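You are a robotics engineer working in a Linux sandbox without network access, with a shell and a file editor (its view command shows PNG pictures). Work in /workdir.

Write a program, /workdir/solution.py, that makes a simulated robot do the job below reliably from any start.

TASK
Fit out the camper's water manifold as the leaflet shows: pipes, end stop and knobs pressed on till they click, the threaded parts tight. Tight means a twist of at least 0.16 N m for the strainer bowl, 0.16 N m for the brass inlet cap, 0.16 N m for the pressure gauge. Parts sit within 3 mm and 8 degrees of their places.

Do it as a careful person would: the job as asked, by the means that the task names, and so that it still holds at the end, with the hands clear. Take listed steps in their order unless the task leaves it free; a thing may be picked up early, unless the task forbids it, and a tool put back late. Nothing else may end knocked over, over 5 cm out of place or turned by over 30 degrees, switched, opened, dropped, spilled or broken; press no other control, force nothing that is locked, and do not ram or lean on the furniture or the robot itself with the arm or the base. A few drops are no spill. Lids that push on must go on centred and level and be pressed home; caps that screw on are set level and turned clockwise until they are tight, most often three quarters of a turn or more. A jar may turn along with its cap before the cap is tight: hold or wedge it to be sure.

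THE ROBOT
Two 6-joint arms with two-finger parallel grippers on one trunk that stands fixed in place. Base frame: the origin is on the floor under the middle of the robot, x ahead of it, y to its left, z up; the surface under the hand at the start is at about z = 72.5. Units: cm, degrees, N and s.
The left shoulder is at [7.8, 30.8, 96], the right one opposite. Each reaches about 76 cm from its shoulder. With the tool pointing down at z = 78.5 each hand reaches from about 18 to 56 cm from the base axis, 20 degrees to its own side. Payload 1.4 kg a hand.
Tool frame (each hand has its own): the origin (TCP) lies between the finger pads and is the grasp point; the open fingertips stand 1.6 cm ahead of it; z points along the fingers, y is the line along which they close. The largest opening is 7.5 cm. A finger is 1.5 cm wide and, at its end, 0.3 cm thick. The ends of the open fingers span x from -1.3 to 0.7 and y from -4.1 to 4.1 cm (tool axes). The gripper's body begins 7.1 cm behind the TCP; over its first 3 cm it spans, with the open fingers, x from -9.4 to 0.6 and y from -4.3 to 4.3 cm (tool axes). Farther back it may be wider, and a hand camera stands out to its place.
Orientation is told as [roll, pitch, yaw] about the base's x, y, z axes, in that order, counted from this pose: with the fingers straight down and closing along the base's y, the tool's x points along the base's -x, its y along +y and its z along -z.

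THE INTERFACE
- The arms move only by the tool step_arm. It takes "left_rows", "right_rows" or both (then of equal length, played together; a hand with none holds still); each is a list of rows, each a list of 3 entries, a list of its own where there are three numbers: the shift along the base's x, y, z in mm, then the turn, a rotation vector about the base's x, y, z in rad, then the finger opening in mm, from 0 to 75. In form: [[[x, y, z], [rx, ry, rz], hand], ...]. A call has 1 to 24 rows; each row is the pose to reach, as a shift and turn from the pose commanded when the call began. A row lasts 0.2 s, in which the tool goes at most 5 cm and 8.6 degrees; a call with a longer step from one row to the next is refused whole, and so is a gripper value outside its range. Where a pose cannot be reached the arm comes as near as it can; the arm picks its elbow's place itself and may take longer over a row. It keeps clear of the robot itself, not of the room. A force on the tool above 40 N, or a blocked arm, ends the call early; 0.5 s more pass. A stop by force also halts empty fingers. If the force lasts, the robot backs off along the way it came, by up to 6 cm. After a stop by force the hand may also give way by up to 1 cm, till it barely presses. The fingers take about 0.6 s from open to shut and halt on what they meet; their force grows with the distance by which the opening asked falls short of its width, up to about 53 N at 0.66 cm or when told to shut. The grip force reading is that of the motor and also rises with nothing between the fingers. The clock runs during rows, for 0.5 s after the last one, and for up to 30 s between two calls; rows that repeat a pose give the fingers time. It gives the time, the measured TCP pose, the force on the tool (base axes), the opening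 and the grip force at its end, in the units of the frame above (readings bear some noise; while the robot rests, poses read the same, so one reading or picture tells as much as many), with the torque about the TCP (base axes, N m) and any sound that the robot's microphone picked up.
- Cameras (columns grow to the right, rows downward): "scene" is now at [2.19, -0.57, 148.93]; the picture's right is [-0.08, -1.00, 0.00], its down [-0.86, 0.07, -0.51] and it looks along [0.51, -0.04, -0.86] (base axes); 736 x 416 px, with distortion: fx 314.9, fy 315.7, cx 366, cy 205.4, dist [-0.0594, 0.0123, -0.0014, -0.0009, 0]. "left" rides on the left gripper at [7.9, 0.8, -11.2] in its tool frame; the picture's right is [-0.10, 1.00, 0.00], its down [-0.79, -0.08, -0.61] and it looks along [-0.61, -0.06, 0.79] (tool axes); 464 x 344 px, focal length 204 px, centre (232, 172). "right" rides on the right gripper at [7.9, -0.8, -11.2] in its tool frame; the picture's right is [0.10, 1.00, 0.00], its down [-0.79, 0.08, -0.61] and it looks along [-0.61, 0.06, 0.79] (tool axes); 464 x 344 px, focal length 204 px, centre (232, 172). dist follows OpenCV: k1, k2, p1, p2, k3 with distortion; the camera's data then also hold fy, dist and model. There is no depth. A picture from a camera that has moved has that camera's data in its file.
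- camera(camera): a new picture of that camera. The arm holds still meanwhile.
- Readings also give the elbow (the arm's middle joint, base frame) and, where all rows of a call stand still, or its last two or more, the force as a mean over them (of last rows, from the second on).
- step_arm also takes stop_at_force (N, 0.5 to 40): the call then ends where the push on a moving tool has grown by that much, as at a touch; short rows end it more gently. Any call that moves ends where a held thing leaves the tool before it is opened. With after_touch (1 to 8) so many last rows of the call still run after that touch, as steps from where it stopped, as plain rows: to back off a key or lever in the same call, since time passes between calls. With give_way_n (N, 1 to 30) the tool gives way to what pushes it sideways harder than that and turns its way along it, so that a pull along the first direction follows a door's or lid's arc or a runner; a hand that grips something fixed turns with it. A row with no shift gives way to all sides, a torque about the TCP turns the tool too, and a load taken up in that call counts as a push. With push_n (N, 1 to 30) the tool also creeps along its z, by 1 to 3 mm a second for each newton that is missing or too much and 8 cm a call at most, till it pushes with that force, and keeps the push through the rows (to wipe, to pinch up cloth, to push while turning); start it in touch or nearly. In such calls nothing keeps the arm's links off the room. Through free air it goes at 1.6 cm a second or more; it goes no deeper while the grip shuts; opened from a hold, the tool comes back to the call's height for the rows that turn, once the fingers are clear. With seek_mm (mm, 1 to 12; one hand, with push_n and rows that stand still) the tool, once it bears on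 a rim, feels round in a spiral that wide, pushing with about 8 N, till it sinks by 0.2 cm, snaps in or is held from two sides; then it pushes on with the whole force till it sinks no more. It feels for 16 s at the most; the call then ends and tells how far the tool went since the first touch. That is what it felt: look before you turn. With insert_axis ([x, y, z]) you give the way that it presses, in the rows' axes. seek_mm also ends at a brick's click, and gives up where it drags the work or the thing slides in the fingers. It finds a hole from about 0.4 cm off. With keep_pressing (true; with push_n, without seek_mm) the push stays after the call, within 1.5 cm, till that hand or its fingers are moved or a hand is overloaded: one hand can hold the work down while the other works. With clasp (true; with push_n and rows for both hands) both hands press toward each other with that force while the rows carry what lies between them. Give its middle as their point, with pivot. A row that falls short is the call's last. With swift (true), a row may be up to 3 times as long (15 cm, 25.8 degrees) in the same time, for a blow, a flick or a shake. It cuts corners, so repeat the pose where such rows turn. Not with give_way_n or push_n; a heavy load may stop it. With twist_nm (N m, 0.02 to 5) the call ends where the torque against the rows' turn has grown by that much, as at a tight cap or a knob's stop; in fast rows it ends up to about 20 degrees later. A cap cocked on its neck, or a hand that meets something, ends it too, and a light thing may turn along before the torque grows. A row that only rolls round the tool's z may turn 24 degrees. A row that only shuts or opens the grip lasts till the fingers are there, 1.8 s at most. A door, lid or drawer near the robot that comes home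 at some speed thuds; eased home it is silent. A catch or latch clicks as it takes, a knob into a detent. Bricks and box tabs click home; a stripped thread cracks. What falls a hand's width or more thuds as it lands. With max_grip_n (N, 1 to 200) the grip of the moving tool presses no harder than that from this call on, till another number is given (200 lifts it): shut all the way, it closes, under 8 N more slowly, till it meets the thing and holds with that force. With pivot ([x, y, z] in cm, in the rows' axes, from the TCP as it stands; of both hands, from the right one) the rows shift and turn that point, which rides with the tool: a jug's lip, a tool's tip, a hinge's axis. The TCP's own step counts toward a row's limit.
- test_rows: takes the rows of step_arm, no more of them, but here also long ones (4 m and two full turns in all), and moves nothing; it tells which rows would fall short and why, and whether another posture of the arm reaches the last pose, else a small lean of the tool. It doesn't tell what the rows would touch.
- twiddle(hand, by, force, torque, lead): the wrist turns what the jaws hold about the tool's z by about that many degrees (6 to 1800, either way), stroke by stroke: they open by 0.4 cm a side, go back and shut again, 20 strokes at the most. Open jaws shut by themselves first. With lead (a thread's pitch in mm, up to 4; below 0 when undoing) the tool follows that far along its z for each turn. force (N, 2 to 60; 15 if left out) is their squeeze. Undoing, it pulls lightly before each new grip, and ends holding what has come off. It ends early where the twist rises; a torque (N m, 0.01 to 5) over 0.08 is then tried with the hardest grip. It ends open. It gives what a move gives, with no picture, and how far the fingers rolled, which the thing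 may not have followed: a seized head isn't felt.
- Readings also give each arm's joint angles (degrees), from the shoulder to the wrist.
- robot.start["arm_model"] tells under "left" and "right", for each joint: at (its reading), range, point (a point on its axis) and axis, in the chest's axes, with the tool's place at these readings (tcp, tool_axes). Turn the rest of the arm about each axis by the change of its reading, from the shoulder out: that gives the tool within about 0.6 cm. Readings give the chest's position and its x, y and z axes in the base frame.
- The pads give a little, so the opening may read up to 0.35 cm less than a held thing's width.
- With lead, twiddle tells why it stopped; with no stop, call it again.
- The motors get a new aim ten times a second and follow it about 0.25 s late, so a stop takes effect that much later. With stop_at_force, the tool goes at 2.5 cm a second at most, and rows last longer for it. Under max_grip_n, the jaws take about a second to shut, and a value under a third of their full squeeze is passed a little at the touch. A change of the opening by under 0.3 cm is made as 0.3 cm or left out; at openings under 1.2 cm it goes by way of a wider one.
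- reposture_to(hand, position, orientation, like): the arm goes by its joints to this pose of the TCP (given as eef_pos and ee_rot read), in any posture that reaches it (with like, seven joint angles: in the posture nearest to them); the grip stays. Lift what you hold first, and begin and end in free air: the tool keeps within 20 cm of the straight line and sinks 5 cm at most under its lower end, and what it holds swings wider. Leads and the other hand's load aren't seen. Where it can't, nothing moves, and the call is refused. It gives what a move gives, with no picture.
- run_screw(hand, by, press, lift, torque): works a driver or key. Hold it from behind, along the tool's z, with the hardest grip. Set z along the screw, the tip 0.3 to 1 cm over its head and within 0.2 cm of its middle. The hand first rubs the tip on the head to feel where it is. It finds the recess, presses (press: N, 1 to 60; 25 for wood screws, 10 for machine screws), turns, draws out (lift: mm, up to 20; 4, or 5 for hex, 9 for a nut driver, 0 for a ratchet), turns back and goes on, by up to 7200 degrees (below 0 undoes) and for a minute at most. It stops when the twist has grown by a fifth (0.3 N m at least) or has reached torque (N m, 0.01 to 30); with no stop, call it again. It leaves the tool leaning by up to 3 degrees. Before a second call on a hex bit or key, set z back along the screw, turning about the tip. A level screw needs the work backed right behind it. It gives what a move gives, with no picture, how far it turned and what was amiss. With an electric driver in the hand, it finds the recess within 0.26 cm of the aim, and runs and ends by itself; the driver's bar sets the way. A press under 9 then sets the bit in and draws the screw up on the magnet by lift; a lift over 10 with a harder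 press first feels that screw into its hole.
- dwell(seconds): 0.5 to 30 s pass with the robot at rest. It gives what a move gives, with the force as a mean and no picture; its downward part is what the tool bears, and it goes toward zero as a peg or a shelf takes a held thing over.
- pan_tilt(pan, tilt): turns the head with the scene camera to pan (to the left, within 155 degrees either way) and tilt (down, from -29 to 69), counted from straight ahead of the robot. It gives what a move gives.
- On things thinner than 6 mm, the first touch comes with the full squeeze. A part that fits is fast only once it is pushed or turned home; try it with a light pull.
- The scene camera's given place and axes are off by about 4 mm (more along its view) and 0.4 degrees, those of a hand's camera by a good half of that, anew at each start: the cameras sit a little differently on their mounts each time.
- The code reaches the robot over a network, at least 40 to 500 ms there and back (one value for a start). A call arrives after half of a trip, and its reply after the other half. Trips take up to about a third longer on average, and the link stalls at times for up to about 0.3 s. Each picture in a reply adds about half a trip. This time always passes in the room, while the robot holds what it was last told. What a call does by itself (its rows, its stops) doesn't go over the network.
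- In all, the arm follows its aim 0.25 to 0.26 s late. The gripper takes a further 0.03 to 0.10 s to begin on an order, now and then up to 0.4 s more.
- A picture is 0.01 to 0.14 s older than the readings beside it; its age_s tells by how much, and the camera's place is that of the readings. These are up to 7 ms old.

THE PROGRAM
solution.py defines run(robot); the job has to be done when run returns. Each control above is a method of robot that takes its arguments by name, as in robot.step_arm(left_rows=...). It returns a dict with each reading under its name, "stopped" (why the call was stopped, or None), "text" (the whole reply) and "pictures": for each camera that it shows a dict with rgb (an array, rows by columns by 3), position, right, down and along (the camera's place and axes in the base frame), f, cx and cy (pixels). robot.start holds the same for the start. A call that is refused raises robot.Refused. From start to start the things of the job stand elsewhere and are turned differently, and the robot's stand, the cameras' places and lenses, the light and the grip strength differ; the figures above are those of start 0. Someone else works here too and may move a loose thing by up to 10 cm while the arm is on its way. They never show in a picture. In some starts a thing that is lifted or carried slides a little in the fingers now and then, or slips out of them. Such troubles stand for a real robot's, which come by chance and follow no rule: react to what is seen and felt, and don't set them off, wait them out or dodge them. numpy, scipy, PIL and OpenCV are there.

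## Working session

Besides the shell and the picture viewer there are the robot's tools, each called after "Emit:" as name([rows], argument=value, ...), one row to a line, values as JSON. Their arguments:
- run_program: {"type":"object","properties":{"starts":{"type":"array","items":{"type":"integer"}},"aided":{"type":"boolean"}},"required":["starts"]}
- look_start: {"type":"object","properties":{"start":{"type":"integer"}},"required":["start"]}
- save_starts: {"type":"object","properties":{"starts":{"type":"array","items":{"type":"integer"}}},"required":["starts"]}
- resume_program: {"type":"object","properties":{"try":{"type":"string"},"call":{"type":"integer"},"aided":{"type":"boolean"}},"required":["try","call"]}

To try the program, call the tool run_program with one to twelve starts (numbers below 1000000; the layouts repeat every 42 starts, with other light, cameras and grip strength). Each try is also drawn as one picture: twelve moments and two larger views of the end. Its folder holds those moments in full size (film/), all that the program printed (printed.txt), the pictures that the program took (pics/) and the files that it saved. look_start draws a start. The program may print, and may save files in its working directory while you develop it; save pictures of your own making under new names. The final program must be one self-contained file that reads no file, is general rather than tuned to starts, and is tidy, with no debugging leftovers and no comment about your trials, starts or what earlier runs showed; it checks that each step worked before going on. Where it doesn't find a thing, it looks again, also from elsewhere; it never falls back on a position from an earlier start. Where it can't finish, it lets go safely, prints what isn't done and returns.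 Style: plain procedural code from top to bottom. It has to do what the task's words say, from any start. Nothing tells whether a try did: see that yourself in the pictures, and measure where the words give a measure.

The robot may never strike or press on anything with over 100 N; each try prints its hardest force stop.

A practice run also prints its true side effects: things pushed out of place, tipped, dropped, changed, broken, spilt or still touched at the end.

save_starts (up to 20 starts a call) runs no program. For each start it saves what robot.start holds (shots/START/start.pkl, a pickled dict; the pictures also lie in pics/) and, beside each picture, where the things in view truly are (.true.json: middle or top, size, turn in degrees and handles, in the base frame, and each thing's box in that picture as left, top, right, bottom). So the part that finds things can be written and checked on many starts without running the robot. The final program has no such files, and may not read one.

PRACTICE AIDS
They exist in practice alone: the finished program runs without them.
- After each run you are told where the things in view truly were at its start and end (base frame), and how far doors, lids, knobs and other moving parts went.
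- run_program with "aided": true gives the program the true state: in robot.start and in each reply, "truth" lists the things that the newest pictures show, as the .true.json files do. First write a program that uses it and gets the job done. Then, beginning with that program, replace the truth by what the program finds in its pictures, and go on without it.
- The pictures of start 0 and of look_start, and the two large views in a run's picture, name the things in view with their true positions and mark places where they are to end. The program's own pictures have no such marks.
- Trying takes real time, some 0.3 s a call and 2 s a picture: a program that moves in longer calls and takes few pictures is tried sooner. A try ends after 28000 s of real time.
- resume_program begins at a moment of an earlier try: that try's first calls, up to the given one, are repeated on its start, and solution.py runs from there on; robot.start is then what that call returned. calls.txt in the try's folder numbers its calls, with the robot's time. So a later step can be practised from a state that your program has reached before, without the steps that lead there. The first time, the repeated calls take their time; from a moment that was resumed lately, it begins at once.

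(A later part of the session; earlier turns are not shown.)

View /workdir/tmp/c.png

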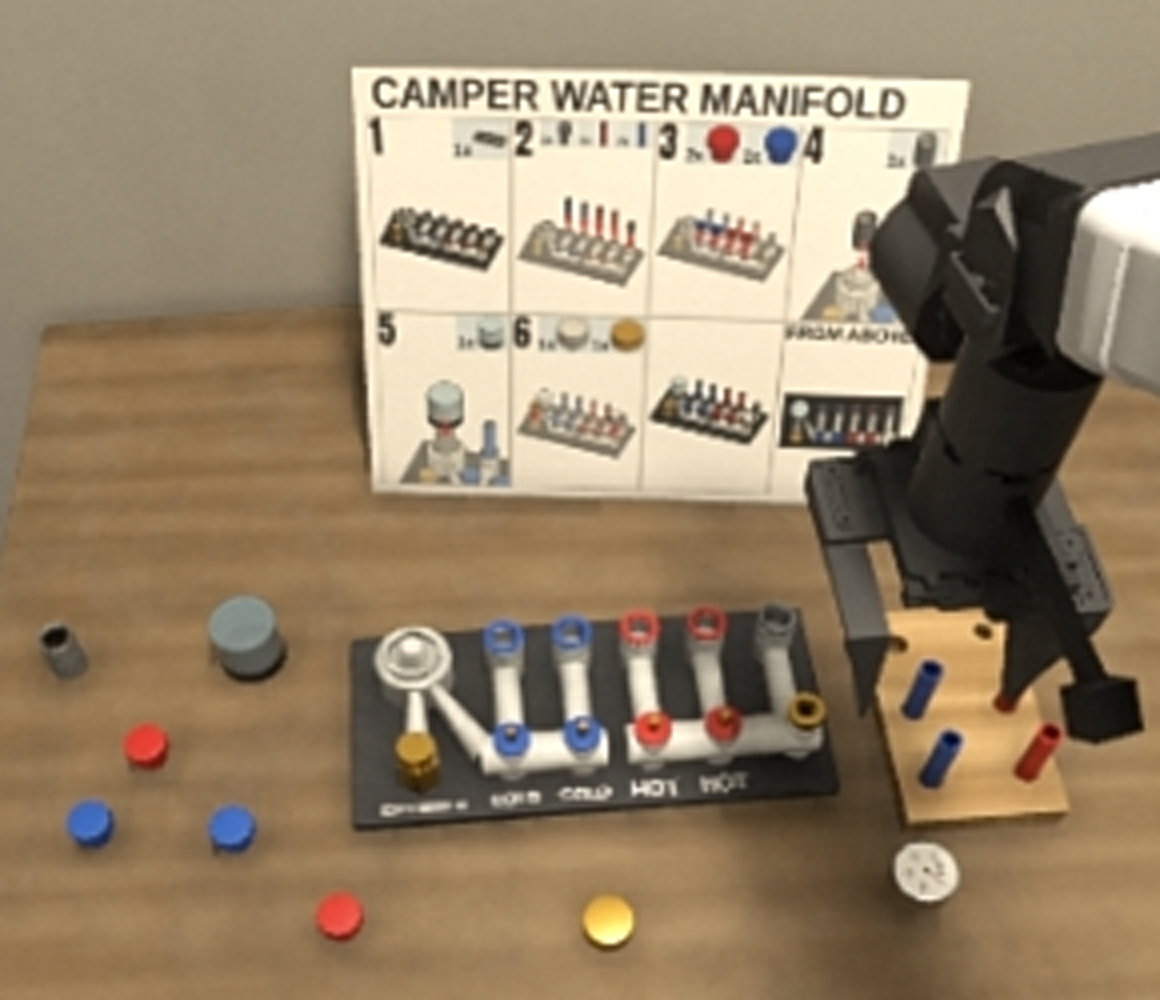

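View /workdir/tmp/m.png

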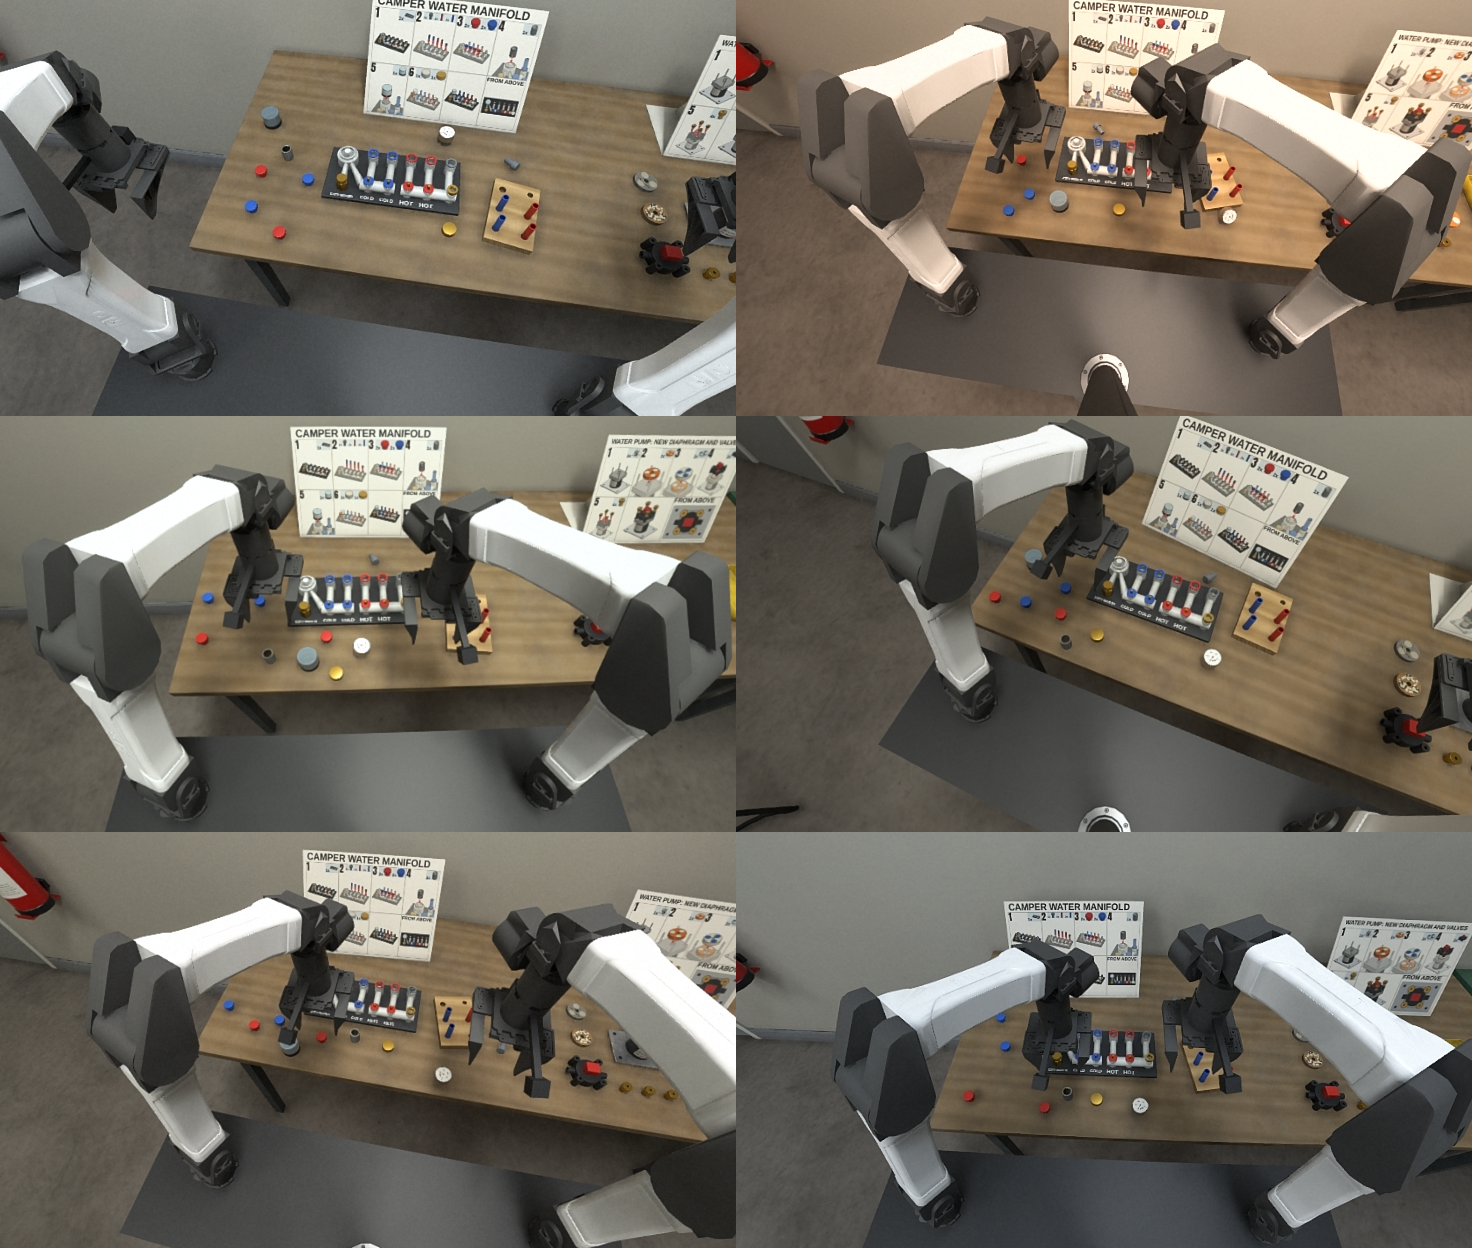

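```bash
cd /workdir; cat > geo.py <<'E'
import numpy as np, cv2, json
def K(p): return np.array([[p['f'],0,p['cx']],[0,p.get('fy',p['f']),p['cy']],[0,0,1.]])
def Rc(p): return np.array([p['right'],p['down'],p['along']],float).T
def ray(p,uv):
    n=cv2.undistortPoints(np.array(uv,float).reshape(-1,1,2),K(p),np.array(p.get('dist',[0]*5),float)).reshape(-1,2)
    return np.c_[n,np.ones(len(n))]@Rc(p).T
def onz(p,uv,z):
    d=ray(p,uv);o=np.array(p['position']);return o+d*((z-o[2])/d[:,2])[:,None]
def proj(p,X):
    c=(np.array(X,float).reshape(-1,3)-p['position'])@Rc(p)
    return cv2.projectPoints(c,np.zeros(3),np.zeros(3),K(p),np.array(p.get('dist',[0]*5),float))[0].reshape(-1,2)
E
python3 - <<'E'
from geo import *
p=json.load(open('shots/0/pics/000_scene.json'))
print(onz(p,[[230+372/4,20+492/4],[230+800/4,20+503/4],[230+45/4,20+328/4],[208,300]],72.5))
print(ray(p,[[230+353/4,20+68/4]]))
import pickle
for s in range(0,12):
    d=pickle.load(open(f'shots/{s}/start.pkl','rb'))
    print(s,d['left_eef_pos'],d['right_eef_pos'],d['head pan, tilt'],[(c,p['f'],p['cx'],p['cy'],p.get('dist'),p['rgb'].shape) for c,p in d['pictures'].items()], d['pictures']['scene']['position'])
E
cat > solution.py <<'E'
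import numpy as np, pickle
from scipy.spatial.transform import Rotation as Rot
DOWN=np.diag([-1.,1,-1])
def ori(r,p,y): return Rot.from_euler('xyz',[r,p,y],degrees=True).as_matrix()@DOWN
def run(robot):
    cmd={h:(np.array(robot.start[h+'_eef_pos']),ori(*robot.start[h+'_ee_rot'])) for h in('left','right')}
    log=[]
    def go(h,p,R,w=75):
        p=np.array(p,float)
        while True:
            p0,R0=cmd[h]; d=p-p0; rv=Rot.from_matrix(R@R0.T).as_rotvec()
            n=int(max(np.linalg.norm(d)/3,np.degrees(np.linalg.norm(rv))/7))+1
            m=min(n,22)
            rows=[[list(d*10*k/n),list(rv*k/n),w] for k in range(1,m+1)]
            r=robot.step_arm(**{h+'_rows':rows+[rows[-1]]*2})
            cmd[h]=(p0+d*m/n,Rot.from_rotvec(rv*m/n).as_matrix()@R0)
            if m==n: break
        print(h,p,r[h+'_eef_pos'],r[h+'_ee_rot'],r[h+'_contact_force'],r['stopped'],list(r['pictures']))
        return r
    def pic(c):
        r=robot.camera(camera=c); log.append(r); return r
    r=go('left',[40,10,95],ori(0,0,-20)); print(r['text']); print(r.keys()); r=pic('left'); print(r['text']); print(r.keys())
    go('left',[50,5,84],ori(0,0,-20));pic('left')
    go('left',[56,5,82],ori(0,0,-20));pic('left')
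    go('left',[42,5,81],ori(0,0,-20));pic('left')
    go('left',[48,-3,81],ori(0,0,-20));pic('left')
    go('left',[56,17,81],ori(0,0,0));pic('left')
    go('left',[56,30,80],ori(0,0,0));pic('left')
    go('left',[42,17,78],ori(0,0,0));pic('left')
    go('left',[30,42,98],ori(0,0,0))
    go('right',[50,-10,95],ori(0,0,20));pic('right')
    go('right',[52,-10,84],ori(0,0,20));pic('right')
    go('right',[48,-19,82],ori(0,0,20));pic('right')
    go('right',[56,-19,82],ori(0,0,20));pic('right')
    go('right',[42,-19,81],ori(0,0,20));pic('right')
    go('right',[32,-27,80],ori(0,0,0));pic('right')
    go('right',[45,-20,95],ori(0,0,0))
    for y in (-20,-11,-2,6):
      for z,x in ((92,72),(81,68)):
        go('right',[x,y,z],ori(0,-25,0));pic('right')
    go('right',[50,-20,100],ori(0,0,0))
    go('right',[25,-45,98],ori(0,0,0));pic('scene')
    pickle.dump(log,open('log.pkl','wb'))
E
```

```text
[[ 71.66035909   7.44198305  72.5       ]
 [ 67.69409048 -26.5782238   72.5       ]
 [ 93.62383572  36.3358214   72.5       ]
 [ 23.92241678  36.20552631  72.5       ]]
[[ 0.98552996  0.07175933 -0.58360417]]
0 [28.98, 41.89, 97.85] [35.85, -23.1, 95.4] [-4.8, 59.3] [('scene', 314.9, 366.0, 205.4, array([-0.0594,  0.0123, -0.0014, -0.0009,  0.    ]), (416, 736, 3)), ('right', 203.7, 232.0, 172.0, None, (344, 464, 3)), ('left', 203.7, 232.0, 172.0, None, (344, 464, 3))] [  2.19  -0.57 148.93]
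1 [30.99, 12.14, 99.59] [27.26, -45.32, 95.19] [4.1, 57.6] [('scene', 302.7, 366.0, 205.4, array([-0.0594,  0.0123, -0.0014, -0.0009,  0.    ]), (416, 736, 3)), ('right', 203.7, 232.0, 172.0, None, (344, 464, 3)), ('left', 203.7, 232.0, 172.0, None, (344, 464, 3))] [  2.39   0.5  149.14]
2 [26.31, 46.68, 95.25] [32.84, -52.19, 95.53] [9.1, 59.7] [('scene', 371.5, 366.0, 205.4, array([-0.0594,  0.0123, -0.0014, -0.0009,  0.    ]), (416, 736, 3)), ('right', 203.7, 232.0, 172.0, None, (344, 464, 3)), ('left', 203.7, 232.0, 172.0, None, (344, 464, 3))] [  2.08   1.07 148.88]
3 [34.03, 20.17, 95.39] [26.23, -7.07, 98.39] [6.6, 65.5] [('scene', 300.6, 366.0, 205.4, array([-0.0594,  0.0123, -0.0014, -0.0009,  0.    ]), (416, 736, 3)), ('right', 203.7, 232.0, 172.0, None, (344, 464, 3)), ('left', 203.7, 232.0, 172.0, None, (344, 464, 3))] [  1.43   0.7  148.23]
4 [35.75, 17.06, 95.43] [30.59, -13.3, 95.44] [-1.1, 58.9] [('scene', 338.4, 366.0, 205.4, array([-0.0594,  0.0123, -0.0014, -0.0009,  0.    ]), (416, 736, 3)), ('right', 203.7, 232.0, 172.0, None, (344, 464, 3)), ('left', 203.7, 232.0, 172.0, None, (344, 464, 3))] [ 2.2500e+00 -1.2000e-01  1.4898e+02]
5 [33.47, 21.15, 95.36] [28.02, -43.98, 97.22] [23.1, 63.0] [('scene', 336.3, 366.0, 205.4, array([-0.0594,  0.0123, -0.0014, -0.0009,  0.    ]), (416, 736, 3)), ('right', 203.7, 232.0, 172.0, None, (344, 464, 3)), ('left', 203.7, 232.0, 172.0, None, (344, 464, 3))] [  1.26   2.49 148.5 ]
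6 [34.84, 18.21, 95.27] [29.32, -15.66, 102.21] [11.4, 58.4] [('scene', 316.9, 366.0, 205.4, array([-0.0594,  0.0123, -0.0014, -0.0009,  0.    ]), (416, 736, 3)), ('right', 203.7, 232.0, 172.0, None, (344, 464, 3)), ('left', 203.7, 232.0, 172.0, None, (344, 464, 3))] [  2.17   1.36 149.03]
7 [31.65, 10.25, 95.43] [29.52, -15.47, 102.07] [2.1, 56.0] [('scene', 302.6, 366.0, 205.4, array([-0.0594,  0.0123, -0.0014, -0.0009,  0.    ]), (416, 736, 3)), ('right', 203.7, 232.0, 172.0, None, (344, 464, 3)), ('left', 203.7, 232.0, 172.0, None, (344, 464, 3))] [  2.58   0.27 149.34]
8 [31.94, 10.16, 95.41] [23.58, -49.11, 101.33] [-7.9, 58.5] [('scene', 298.9, 366.0, 205.4, array([-0.0594,  0.0123, -0.0014, -0.0009,  0.    ]), (416, 736, 3)), ('right', 203.7, 232.0, 172.0, None, (344, 464, 3)), ('left', 203.7, 232.0, 172.0, None, (344, 464, 3))] [  2.24  -0.95 149.03]
9 [29.76, 15.05, 102.37] [26.41, -45.87, 101.94] [12.4, 68.6] [('scene', 331.4, 366.0, 205.4, array([-0.0594,  0.0123, -0.0014, -0.0009,  0.    ]), (416, 736, 3)), ('right', 203.7, 232.0, 172.0, None, (344, 464, 3)), ('left', 203.7, 232.0, 172.0, None, (344, 464, 3))] [  0.93   1.22 147.92]
10 [29.11, 41.91, 95.19] [33.8, -20.13, 95.35] [-1.9, 51.3] [('scene', 331.1, 366.0, 205.4, array([-0.0594,  0.0123, -0.0014, -0.0009,  0.    ]), (416, 736, 3)), ('right', 203.7, 232.0, 172.0, None, (344, 464, 3)), ('left', 203.7, 232.0, 172.0, None, (344, 464, 3))] [  3.05  -0.25 149.94]
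11 [31.06, 11.99, 98.54] [25.59, -46.76, 100.72] [-3.9, 53.8] [('scene', 292.5, 366.0, 205.4, array([-0.0594,  0.0123, -0.0014, -0.0009,  0.    ]), (416, 736, 3)), ('right', 203.7, 232.0, 172.0, None, (344, 464, 3)), ('left', 203.7, 232.0, 172.0, None, (344, 464, 3))] [  2.79  -0.49 149.62]
```

```bash
cd /workdir; python3 - <<'E'
s=open('solution.py').read()
s=s.replace("""    for y in (-20,-11,-2,6):
      for z,x in ((92,72),(81,68)):
        go('right',[x,y,z],ori(0,-25,0));pic('right')
""","""    for y,hs in ((-26,(22,9)),(-16,(9,22)),(-7,(22,9)),(2,(9,22))):
      for h in hs:
        P=np.array([71.7+0.117*(y-7.4),y,72.5])+h*np.array([.5,0,.866])-4.5*np.array([.866,0,-.5])
        go('right',P,ori(0,-50,0));pic('right')
""").replace("go('left',[56,5,82],ori(0,0,-20))","go('left',[55,5,83],ori(0,0,-20))")
open('solution.py','w').write(s)
E
```

```text
(no output)
```

Emit:
run_program(starts=[0], aided=true)

```text
start 0: the program ran to its end; ended at 64 s after 49 calls; force stops 0; side effects: none; picture: runs/004_start0/film.png
truly, at the start (base frame, cm): strainer screen middle [57.3, 30.2, 74.3], turned -94.0 degrees; blue pipe middle [41.6, -29.5, 76.3], turned -91.0 degrees; blue valve knob middle [42.0, 17.3, 73.6], turned 163.0 degrees; blue pipe middle [47.0, -29.5, 76.3], turned -91.0 degrees; blue valve knob middle [43.2, 26.9, 73.6], turned -168.0 degrees; red pipe middle [41.5, -36.1, 76.3], turned -91.0 degrees; red valve knob middle [35.1, 10.2, 73.6], turned 39.0 degrees; red pipe middle [46.9, -36.1, 76.3], turned -91.0 degrees; red valve knob middle [48.9, 23.5, 73.6], turned -159.0 degrees; strainer bowl middle [56.9, 16.8, 74.7], turned -18.0 degrees; brass inlet cap middle [33.6, -6.8, 73.2], turned -131.0 degrees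; pressure gauge middle [34.3, -27.0, 74.2], turned 2.0 degrees; parts board middle [47.0, -32.8, 73.5], turned -91.0 degrees; manifold panel middle [49.3, -7.0, 75.4], turned -90.0 degrees
truly, at the end (base frame, cm): strainer screen middle [57.3, 30.2, 74.3], turned -94.0 degrees; blue pipe middle [41.6, -29.5, 76.3], turned -91.0 degrees; blue valve knob middle [42.0, 17.3, 73.6], turned 163.0 degrees; blue pipe middle [47.0, -29.5, 76.3], turned -91.0 degrees; blue valve knob middle [43.2, 26.9, 73.6], turned -168.0 degrees; red pipe middle [41.5, -36.1, 76.3], turned -91.0 degrees; red valve knob middle [35.1, 10.2, 73.6], turned 39.0 degrees; red pipe middle [46.9, -36.1, 76.3], turned -91.0 degrees; red valve knob middle [48.9, 23.5, 73.6], turned -159.0 degrees; end stop middle [62.0, -34.5, 73.5], turned 26.0 degrees; strainer bowl middle [56.9, 16.8, 74.7], turned -18.0 degrees; brass inlet cap middle [33.6, -6.8, 73.2], turned -131.0 degrees; pressure gauge middle [34.3, -27.0, 74.2], turned 2.0 degrees; pump head middle [37.5, -70.0, 75.0], turned -90.0 degrees; furred valve plate middle [49.5, -71.0, 73.1], turned -90.0 degrees; parts board middle [47.0, -32.8, 73.5], turned -91.0 degrees
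'right_elbow', "left joints allow a turn about the tool's z of", 'chest position', 'chest axes', 'head pan, tilt', 'truth', 'pictures'])
taken
dict_keys(['stopped', 'text', 'taken', 'truth', 'pictures'])
left [50.  5. 84.] [46.72, 6.49, 88.39] [-0.3, -1.4, -19.9] [1.5, -0.7, 0.7] None []
left [55.  5. 83.] [46.47, 6.68, 87.41] [-0.1, -0.3, -19.9] [-4.0, 1.2, -1.1] None []
left [42.  5. 81.] [33.82, 6.93, 85.06] [-0.1, 0.1, -20.0] [2.3, -0.9, 0.1] None []
left [48. -3. 81.] [39.74, -0.98, 85.68] [-0.5, -0.9, -20.0] [-5.0, 4.2, -0.7] None []
left [56. 17. 81.] [47.7, 18.73, 85.13] [0.1, -0.3, 0.2] [-3.0, 0.8, -0.7] None []
left [56. 30. 80.] [47.75, 31.73, 84.07] [0.3, 0.2, 0.3] [-0.2, -0.6, 0.2] None []
left [42. 17. 78.] [33.95, 18.86, 81.98] [0.2, 0.2, -0.1] [3.3, -1.0, -0.7] None []
left [30. 42. 98.] [21.6, 43.68, 102.32] [0.7, -0.4, 0.2] [-1.2, -1.2, -1.3] None []
right [ 50. -10.  95.] [44.93, -14.73, 95.2] [0.4, -0.5, 12.4] [-7.0, -2.8, -3.5] None []
right [ 52. -10.  84.] [47.08, -14.18, 84.84] [0.4, -1.0, 12.8] [-1.2, -0.6, 1.1] None []
right [ 48. -19.  82.] [42.95, -23.32, 81.63] [0.2, 0.6, 12.8] [3.4, 1.2, -0.9] None []
right [ 56. -19.  82.] [50.87, -23.35, 82.43] [0.1, -0.6, 12.9] [-5.1, 0.2, -1.2] None []
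right [ 42. -19.  81.] [36.97, -23.73, 80.7] [0.2, 0.4, 13.1] [2.8, 0.7, -0.6] None []
right [ 32. -27.  80.] [26.99, -31.43, 79.87] [0.0, 0.1, -6.8] [1.8, 0.5, -0.4] None []
right [ 45. -20.  95.] [39.91, -24.61, 95.0] [0.3, -0.7, -6.9] [-3.1, -0.7, -1.2] None []
right [ 74.8952 -26.      93.802 ] [69.27, -30.23, 94.05] [8.3, -49.4, -11.0] [-8.3, 0.0, -2.0] None []
right [ 68.3952 -26.      82.544 ] [63.23, -30.41, 82.02] [8.4, -49.0, -11.2] [2.4, -0.3, -0.3] None []
right [ 69.5652 -16.      82.544 ] [64.48, -20.49, 82.93] [8.9, -50.3, -10.8] [-3.6, -1.0, 0.7] None []
right [ 76.0652 -16.      93.802 ] [70.83, -20.38, 94.39] [8.9, -50.4, -11.6] [-6.4, -0.4, -1.6] None []
right [77.1182 -7.     93.802 ] [71.38, -17.18, 94.96] [9.4, -51.2, -11.3] [-0.7, 0.0, 1.4] None []
right [70.6182 -7.     82.544 ] [64.56, -17.14, 81.86] [8.0, -49.0, -10.3] [4.3, 0.1, -0.7] None []
right [71.6712  2.     82.544 ] [65.67, -8.16, 83.01] [9.0, -50.2, -10.9] [-4.8, -2.1, -0.2] None []
right [78.1712  2.     93.802 ] [69.86, -7.76, 90.06] [9.9, -51.0, -12.2] [-1.8, -0.5, 1.3] None []
right [ 50. -20. 100.] [41.67, -30.34, 94.88] [0.0, -0.7, -7.5] [3.4, 0.5, 0.3] None []
right [ 25. -45.  98.] [16.13, -55.04, 93.16] [0.2, -0.1, -7.2] [-0.2, 1.9, -1.3] None []
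```

```bash
cd /workdir; head -40 runs/004_start0/printed.txt | cut -c1-900; cut -c1-260 runs/004_start0/calls.txt | head -30; ls runs/004_start0 runs/004_start0/pics | head -40
```

```text
left [40. 10. 95.] [39.83, 10.15, 95.35] [-0.1, -0.4, -20.2] [-5.0, 3.2, -2.6] None []
time_s: 3.4
left_eef_pos: [39.83, 10.15, 95.35]
left_ee_rot: [-0.1, -0.4, -20.2]
left_contact_force: [-5.0, 3.2, -2.6]
left_mean force: [-3.75, 2.39, -1.89]
left_moment: [-0.04, -0.02, -0.04]
left_width: 7.5
left_grasp_force: 0.1
left_joint angles: [29.4, 38.2, 0.0, 59.5, 81.9, 90.0, 9.2]
left_elbow: [22.01, 21.0, 116.82]
right_eef_pos: [35.86, -23.11, 95.4]
right_ee_rot: [0.4, -0.2, 0.0]
right_contact_force: [-0.1, -0.3, -0.3]
right_mean force: [0.39, 0.09, 0.3]
right_moment: [0.01, -0.04, -0.02]
right_width: 7.5
right_grasp_force: 0.0
right_joint angles: [11.2, 17.0, 0.0, 91.0, 71.8, 89.6, 11.2]
right_elbow: [15.5, -28.12, 121.28]
left joints allow a turn about the tool's z of: [130.0, -110.0]
chest position: [-0.01, 0.01, 96.0]
chest axes: [[1.0, 0.0, 0.0], [0.0, 1.0, 0.0], [0.0, 0.0, 1.0]]
head pan, tilt: [-4.8, 59.3]
dict_keys(['stopped', 'text', 'time_s', 'left_eef_pos', 'left_ee_rot', 'left_contact_force', 'left_mean force', 'left_moment', 'left_width', 'left_grasp_force', 'left_joint angles', 'left_elbow', 'right_eef_pos', 'right_ee_rot', 'right_contact_force', 'right_mean force', 'right_moment', 'right_width', 'right_grasp_force', 'right_joint angles', 'right_elbow', "left joints allow a turn about the tool's z of", 'chest position', 'chest axes', 'head pan, tilt', 'truth', 'pictures'])
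taken
dict_keys(['stopped', 'text', 'taken', 'truth', 'pictures'])
left [50.  5. 84.] [46.72, 6.49, 88.39] [-0.3, -1.4, -19.9] [1.5, -0.7, 0.7] None []
left [55.  5. 83.] [46.47, 6.68, 87.41] [-0.1, -0.3, -19.9] [-4.0, 1.2, -1.1] None []
left [42.  5. 81.] [33.82, 6.93, 85.06] [-0.1, 0.1, -20.0] [2.3, -0.9, 0.1] None []
left [48. -3. 81.] [39.74, -0.98, 85.68] [-0.5, -0.9, -20.0] [-5.0, 4.2, -0.7] None []
left [56. 17. 81.] [47.7, 18.73, 85.13] [0.1, -0.3, 0.2] [-3.0, 0.8, -0.7] None []
left [56. 30. 80.] [47.75, 31.73, 84.07] [0.3, 0.2, 0.3] [-0.2, -0.6, 0.2] None []
left [42. 17. 78.] [33.95, 18.86, 81.98] [0.2, 0.2, -0.1] [3.3, -1.0, -0.7] None []
left [30. 42. 98.] [21.6, 43.68, 102.32] [0.7, -0.4, 0.2] [-1.2, -1.2, -1.3] None []
right [ 50. -10.  95.] [44.93, -14.73, 95.2] [0.4, -0.5, 12.4] [-7.0, -2.8, -3.5] None []
right [ 52. -10.  84.] [47.08, -14.18, 84.84] [0.4, -1.0, 12.8] [-1.2, -0.6, 1.1] None []
right [ 48. -19.  82.] [42.95, -23.32, 81.63] [0.2, 0.6, 12.8] [3.4, 1.2, -0.9] None []
right [ 56. -19.  82.] [50.87, -23.35, 82.43] [0.1, -0.6, 12.9] [-5.1, 0.2, -1.2] None []
right [ 42. -19.  81.] [36.97, -23.73, 80.7] [0.2, 0.4, 13.1] [2.8, 0.7, -0.6] None []
1 3.4 s step_arm
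2 3.6 s camera
3 5.4 s step_arm
4 5.5 s camera
5 6.5 s step_arm
6 6.7 s camera
7 8.9 s step_arm
8 9.0 s camera
9 11.0 s step_arm
10 11.2 s camera
11 13.9 s step_arm
12 14.1 s camera
13 16.3 s step_arm
14 16.4 s camera
15 19.0 s step_arm
16 19.2 s camera
17 22.8 s step_arm
18 24.6 s step_arm
19 24.7 s camera
20 26.7 s step_arm
21 26.9 s camera
22 28.8 s step_arm
23 29.0 s camera
24 30.8 s step_arm
25 30.9 s camera
26 33.1 s step_arm
27 33.3 s camera
28 35.5 s step_arm
29 35.6 s camera
30 38.4 s step_arm
runs/004_start0:
calls.txt
film
film.png
log.pkl
pics
printed.txt
solution.py

runs/004_start0/pics:
000_left.json
000_left.png
000_right.json
000_right.png
000_scene.json
000_scene.png
002_left.json
002_left.png
005_left.json
005_left.png
007_left.json
007_left.png
009_left.json
009_left.png
012_left.json
012_left.png
014_left.json
014_left.png
017_left.json
017_left.png
019_left.json
019_left.png
023_right.json
023_right.png
025_right.json
025_right.png
028_right.json
028_right.png
030_right.json
030_right.png
```

```bash
cd /workdir; python3 - <<'E'
import cv2,numpy as np,glob
fs=sorted(glob.glob('runs/004_start0/pics/*.png'))
print(fs)
fs=[f for f in fs if 'scene' not in f and '000_' not in f]
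ims=[cv2.rotate(cv2.imread(f),cv2.ROTATE_180) for f in fs]
def m(l,n):
    l=l+[np.zeros_like(l[0])]*(-len(l)%n)
    return np.vstack([np.hstack(l[i:i+n]) for i in range(0,len(l),n)])
cv2.imwrite('tmp/m.png',m(ims[:14],4))
cv2.imwrite('tmp/m2.png',m(ims[14:],4))
E
```

```text
['runs/004_start0/pics/000_left.png', 'runs/004_start0/pics/000_right.png', 'runs/004_start0/pics/000_scene.png', 'runs/004_start0/pics/002_left.png', 'runs/004_start0/pics/005_left.png', 'runs/004_start0/pics/007_left.png', 'runs/004_start0/pics/009_left.png', 'runs/004_start0/pics/012_left.png', 'runs/004_start0/pics/014_left.png', 'runs/004_start0/pics/017_left.png', 'runs/004_start0/pics/019_left.png', 'runs/004_start0/pics/023_right.png', 'runs/004_start0/pics/025_right.png', 'runs/004_start0/pics/028_right.png', 'runs/004_start0/pics/030_right.png', 'runs/004_start0/pics/032_right.png', 'runs/004_start0/pics/035_right.png', 'runs/004_start0/pics/039_right.png', 'runs/004_start0/pics/041_right.png', 'runs/004_start0/pics/043_right.png', 'runs/004_start0/pics/046_right.png', 'runs/004_start0/pics/048_right.png', 'runs/004_start0/pics/050_right.png', 'runs/004_start0/pics/053_right.png', 'runs/004_start0/pics/055_right.png', 'runs/004_start0/pics/059_scene.png']
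```

View /workdir/tmp/m.png

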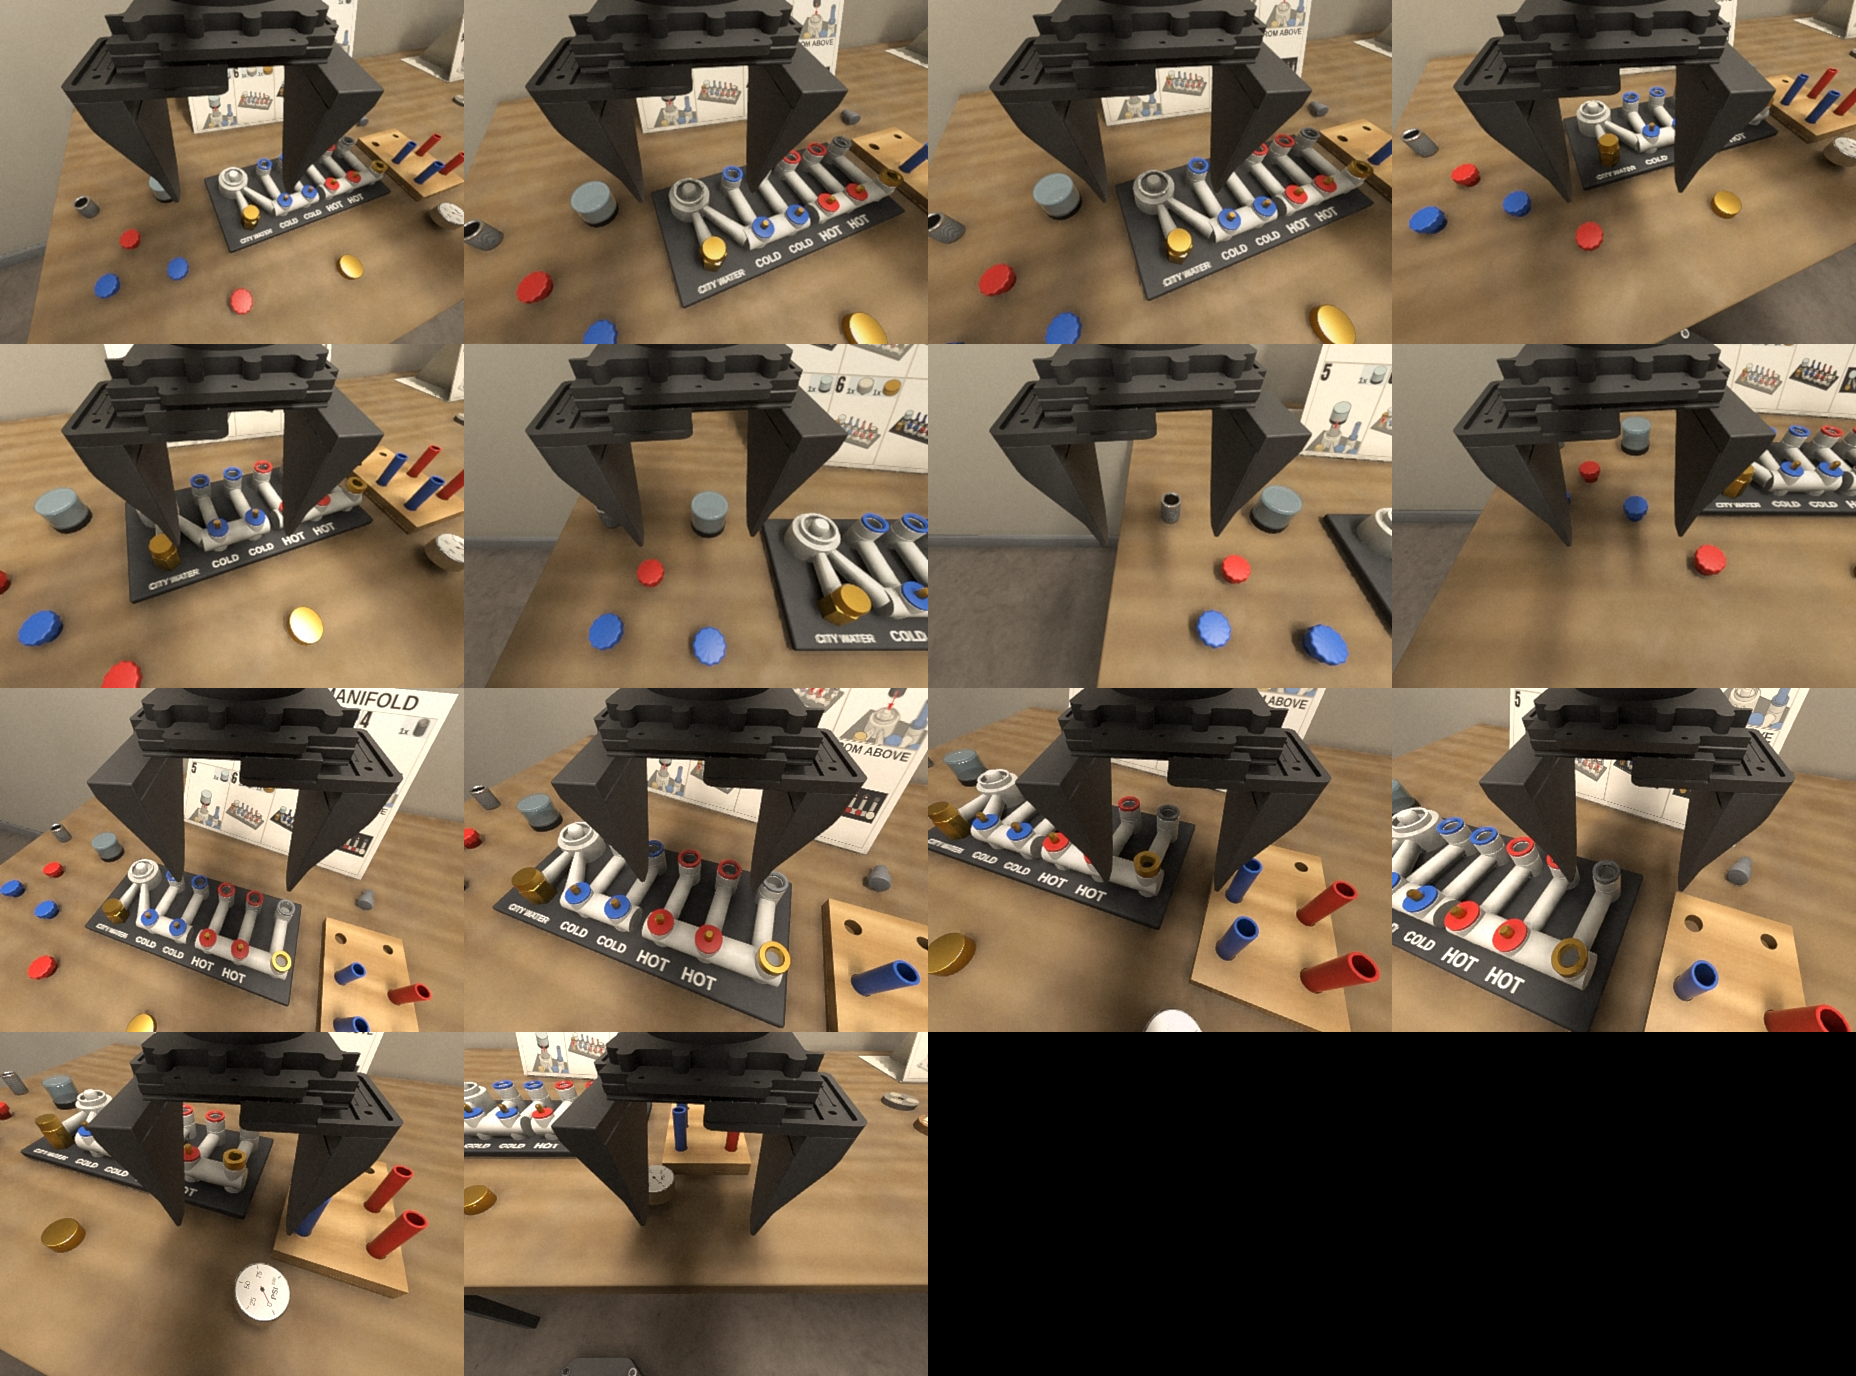

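View /workdir/tmp/m2.png

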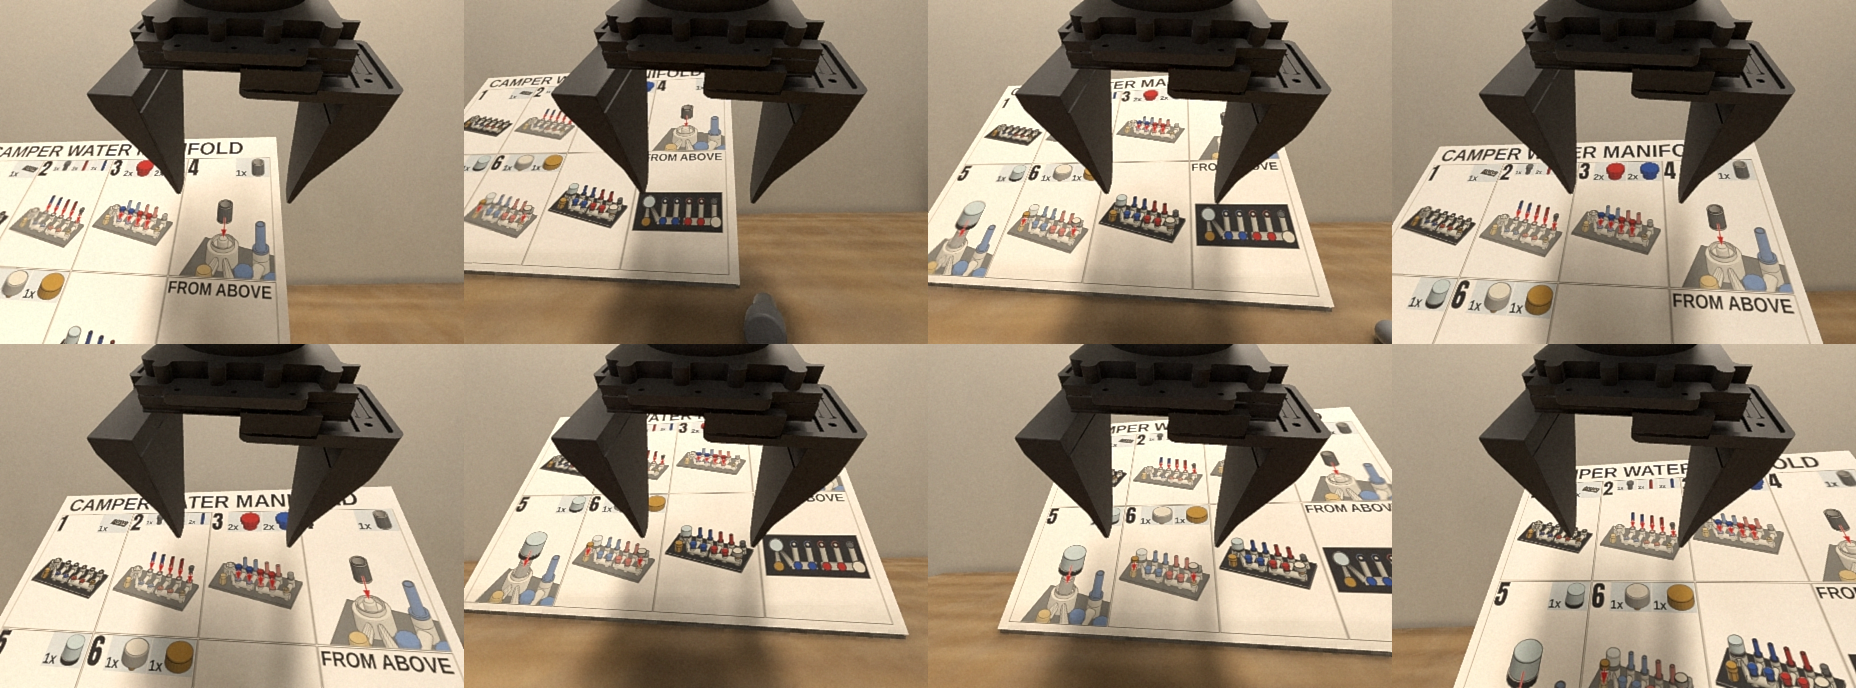

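```bash
cd /workdir; cat > mont.py <<'E'
import sys,cv2,numpy as np
def m(l,n):
    H=max(i.shape[0] for i in l);W=max(i.shape[1] for i in l)
    l=[np.pad(i,((0,H-i.shape[0]),(0,W-i.shape[1]),(0,0))) for i in l]
    l=l+[np.zeros_like(l[0])]*(-len(l)%n)
    return np.vstack([np.hstack(l[i:i+n]) for i in range(0,len(l),n)])
def up(f):
    im=cv2.imread(f)
    return im if 'scene' in f or 'film' in f else cv2.rotate(im,cv2.ROTATE_180)
def cr(f,x0,y0,x1,y1,s):
    return cv2.resize(up(f)[y0:y1,x0:x1],None,fx=s,fy=s,interpolation=cv2.INTER_CUBIC)
E
python3 - <<'E'
from mont import *
d='runs/004_start0/pics/'
cv2.imwrite('tmp/m.png',m([cr(d+'025_right.png',20,100,350,340,3),cr(d+'007_left.png',90,100,420,340,3),cr(d+'048_right.png',100,140,464,344,2.7),cr(d+'050_right.png',20,120,384,324,2.7)],2))
E
cat > kin.py <<'E'
import numpy as np,pickle
from scipy.spatial.transform import Rotation as Rot
DOWN=np.diag([-1.,1,-1])
def ori(r,p,y): return Rot.from_euler('xyz',[r,p,y],degrees=True).as_matrix()@DOWN
def fk(m,q):
    T=np.eye(4);pts=[];axs=[]
    for i in range(7):
        a=np.array(m['axis'][i]);p=np.array(m['point'][i])
        pts.append(T[:3,:3]@p+T[:3,3]);axs.append(T[:3,:3]@a)
        R=Rot.from_rotvec(a*np.radians(q[i]-m['at'][i])).as_matrix()
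        S=np.eye(4);S[:3,:3]=R;S[:3,3]=p-R@p;T=T@S
    return T[:3,:3]@m['tcp']+T[:3,3]+[0,0,96],T[:3,:3]@np.array(m['tool_axes']).T,np.array(pts),np.array(axs)
if __name__=='__main__':
  np.set_printoptions(precision=2,suppress=True)
  for s in (0,1,2):
    d=pickle.load(open(f'shots/{s}/start.pkl','rb'))
    for h in('left','right'):
        p,R,pts,ax=fk(d['arm_model'][h],[0,0,0,90,90,90,0]);print(h,p,R.ravel(),pts.ravel(),ax.ravel())
E
python3 kin.py
```

```text
left [ 28.1   30.   104.37] [-1.  0. -0.  0.  1. -0.  0. -0. -1.] [ 6.   30.   -4.09  8.   29.99  0.    8.   29.99  0.    8.   30.   26.4
 32.5  30.   32.4  36.45 30.   25.   32.5  30.   21.47] [ 0.  0. -1.  0.  1.  0.  0.  0.  0.  0.  1.  0.  0.  1.  0.  1. -0. -0.
  0.  0.  1.]
right [ 28.1  -29.99 104.37] [-1. -0. -0. -0.  1.  0.  0.  0. -1.] [  6.   -30.    -4.09   8.   -30.     0.     8.   -30.     0.     8.
 -30.    26.4   32.51 -30.    32.4   36.45 -30.    25.    32.5  -30.
  21.47] [ 0.  0.  1. -0.  1.  0.  0.  0.  0. -0.  1. -0. -0.  1. -0. -1. -0.  0.
 -0.  0. -1.]
left [ 28.1   30.   104.36] [-1.  0. -0.  0.  1.  0.  0.  0. -1.] [ 6.   30.   -4.09  8.   29.99  0.    8.   29.99  0.    7.99 30.   26.4
 32.5  30.   32.4  36.45 30.   25.   32.5  30.   21.47] [ 0.  0. -1. -0.  1.  0.  0.  0.  0. -0.  1.  0. -0.  1.  0.  1.  0. -0.
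  0. -0.  1.]
right [ 28.1  -29.99 104.37] [-1.  0.  0.  0.  1.  0.  0.  0. -1.] [  6.   -30.    -4.09   7.99 -29.99   0.     7.99 -29.99   0.     8.
 -30.    26.4   32.5  -29.99  32.4   36.45 -30.    25.    32.5  -29.99
  21.47] [ 0.  0.  1.  0.  1.  0.  0.  0.  0.  0.  1.  0.  0.  1. -0. -1.  0. -0.
  0.  0. -1.]
left [ 28.09  30.   104.37] [-1.  0.  0.  0.  1.  0.  0.  0. -1.] [ 6.   30.   -4.09  8.   30.   -0.    8.   30.   -0.    8.   30.   26.4
 32.5  30.   32.4  36.45 30.   25.   32.5  29.99 21.47] [ 0.  0. -1.  0.  1.  0.  0.  0.  0.  0.  1.  0.  0.  1.  0.  1. -0. -0.
 -0. -0.  1.]
right [ 28.09 -30.   104.37] [-1. -0. -0.  0.  1.  0. -0. -0. -1.] [  6.   -30.    -4.09   8.   -29.99   0.     8.   -29.99   0.     8.
 -29.99  26.4   32.5  -30.    32.4   36.44 -30.    25.    32.5  -30.
  21.47] [ 0.  0.  1.  0.  1.  0.  0.  0.  0.  0.  1.  0.  0.  1.  0. -1.  0.  0.
 -0.  0. -1.]
```

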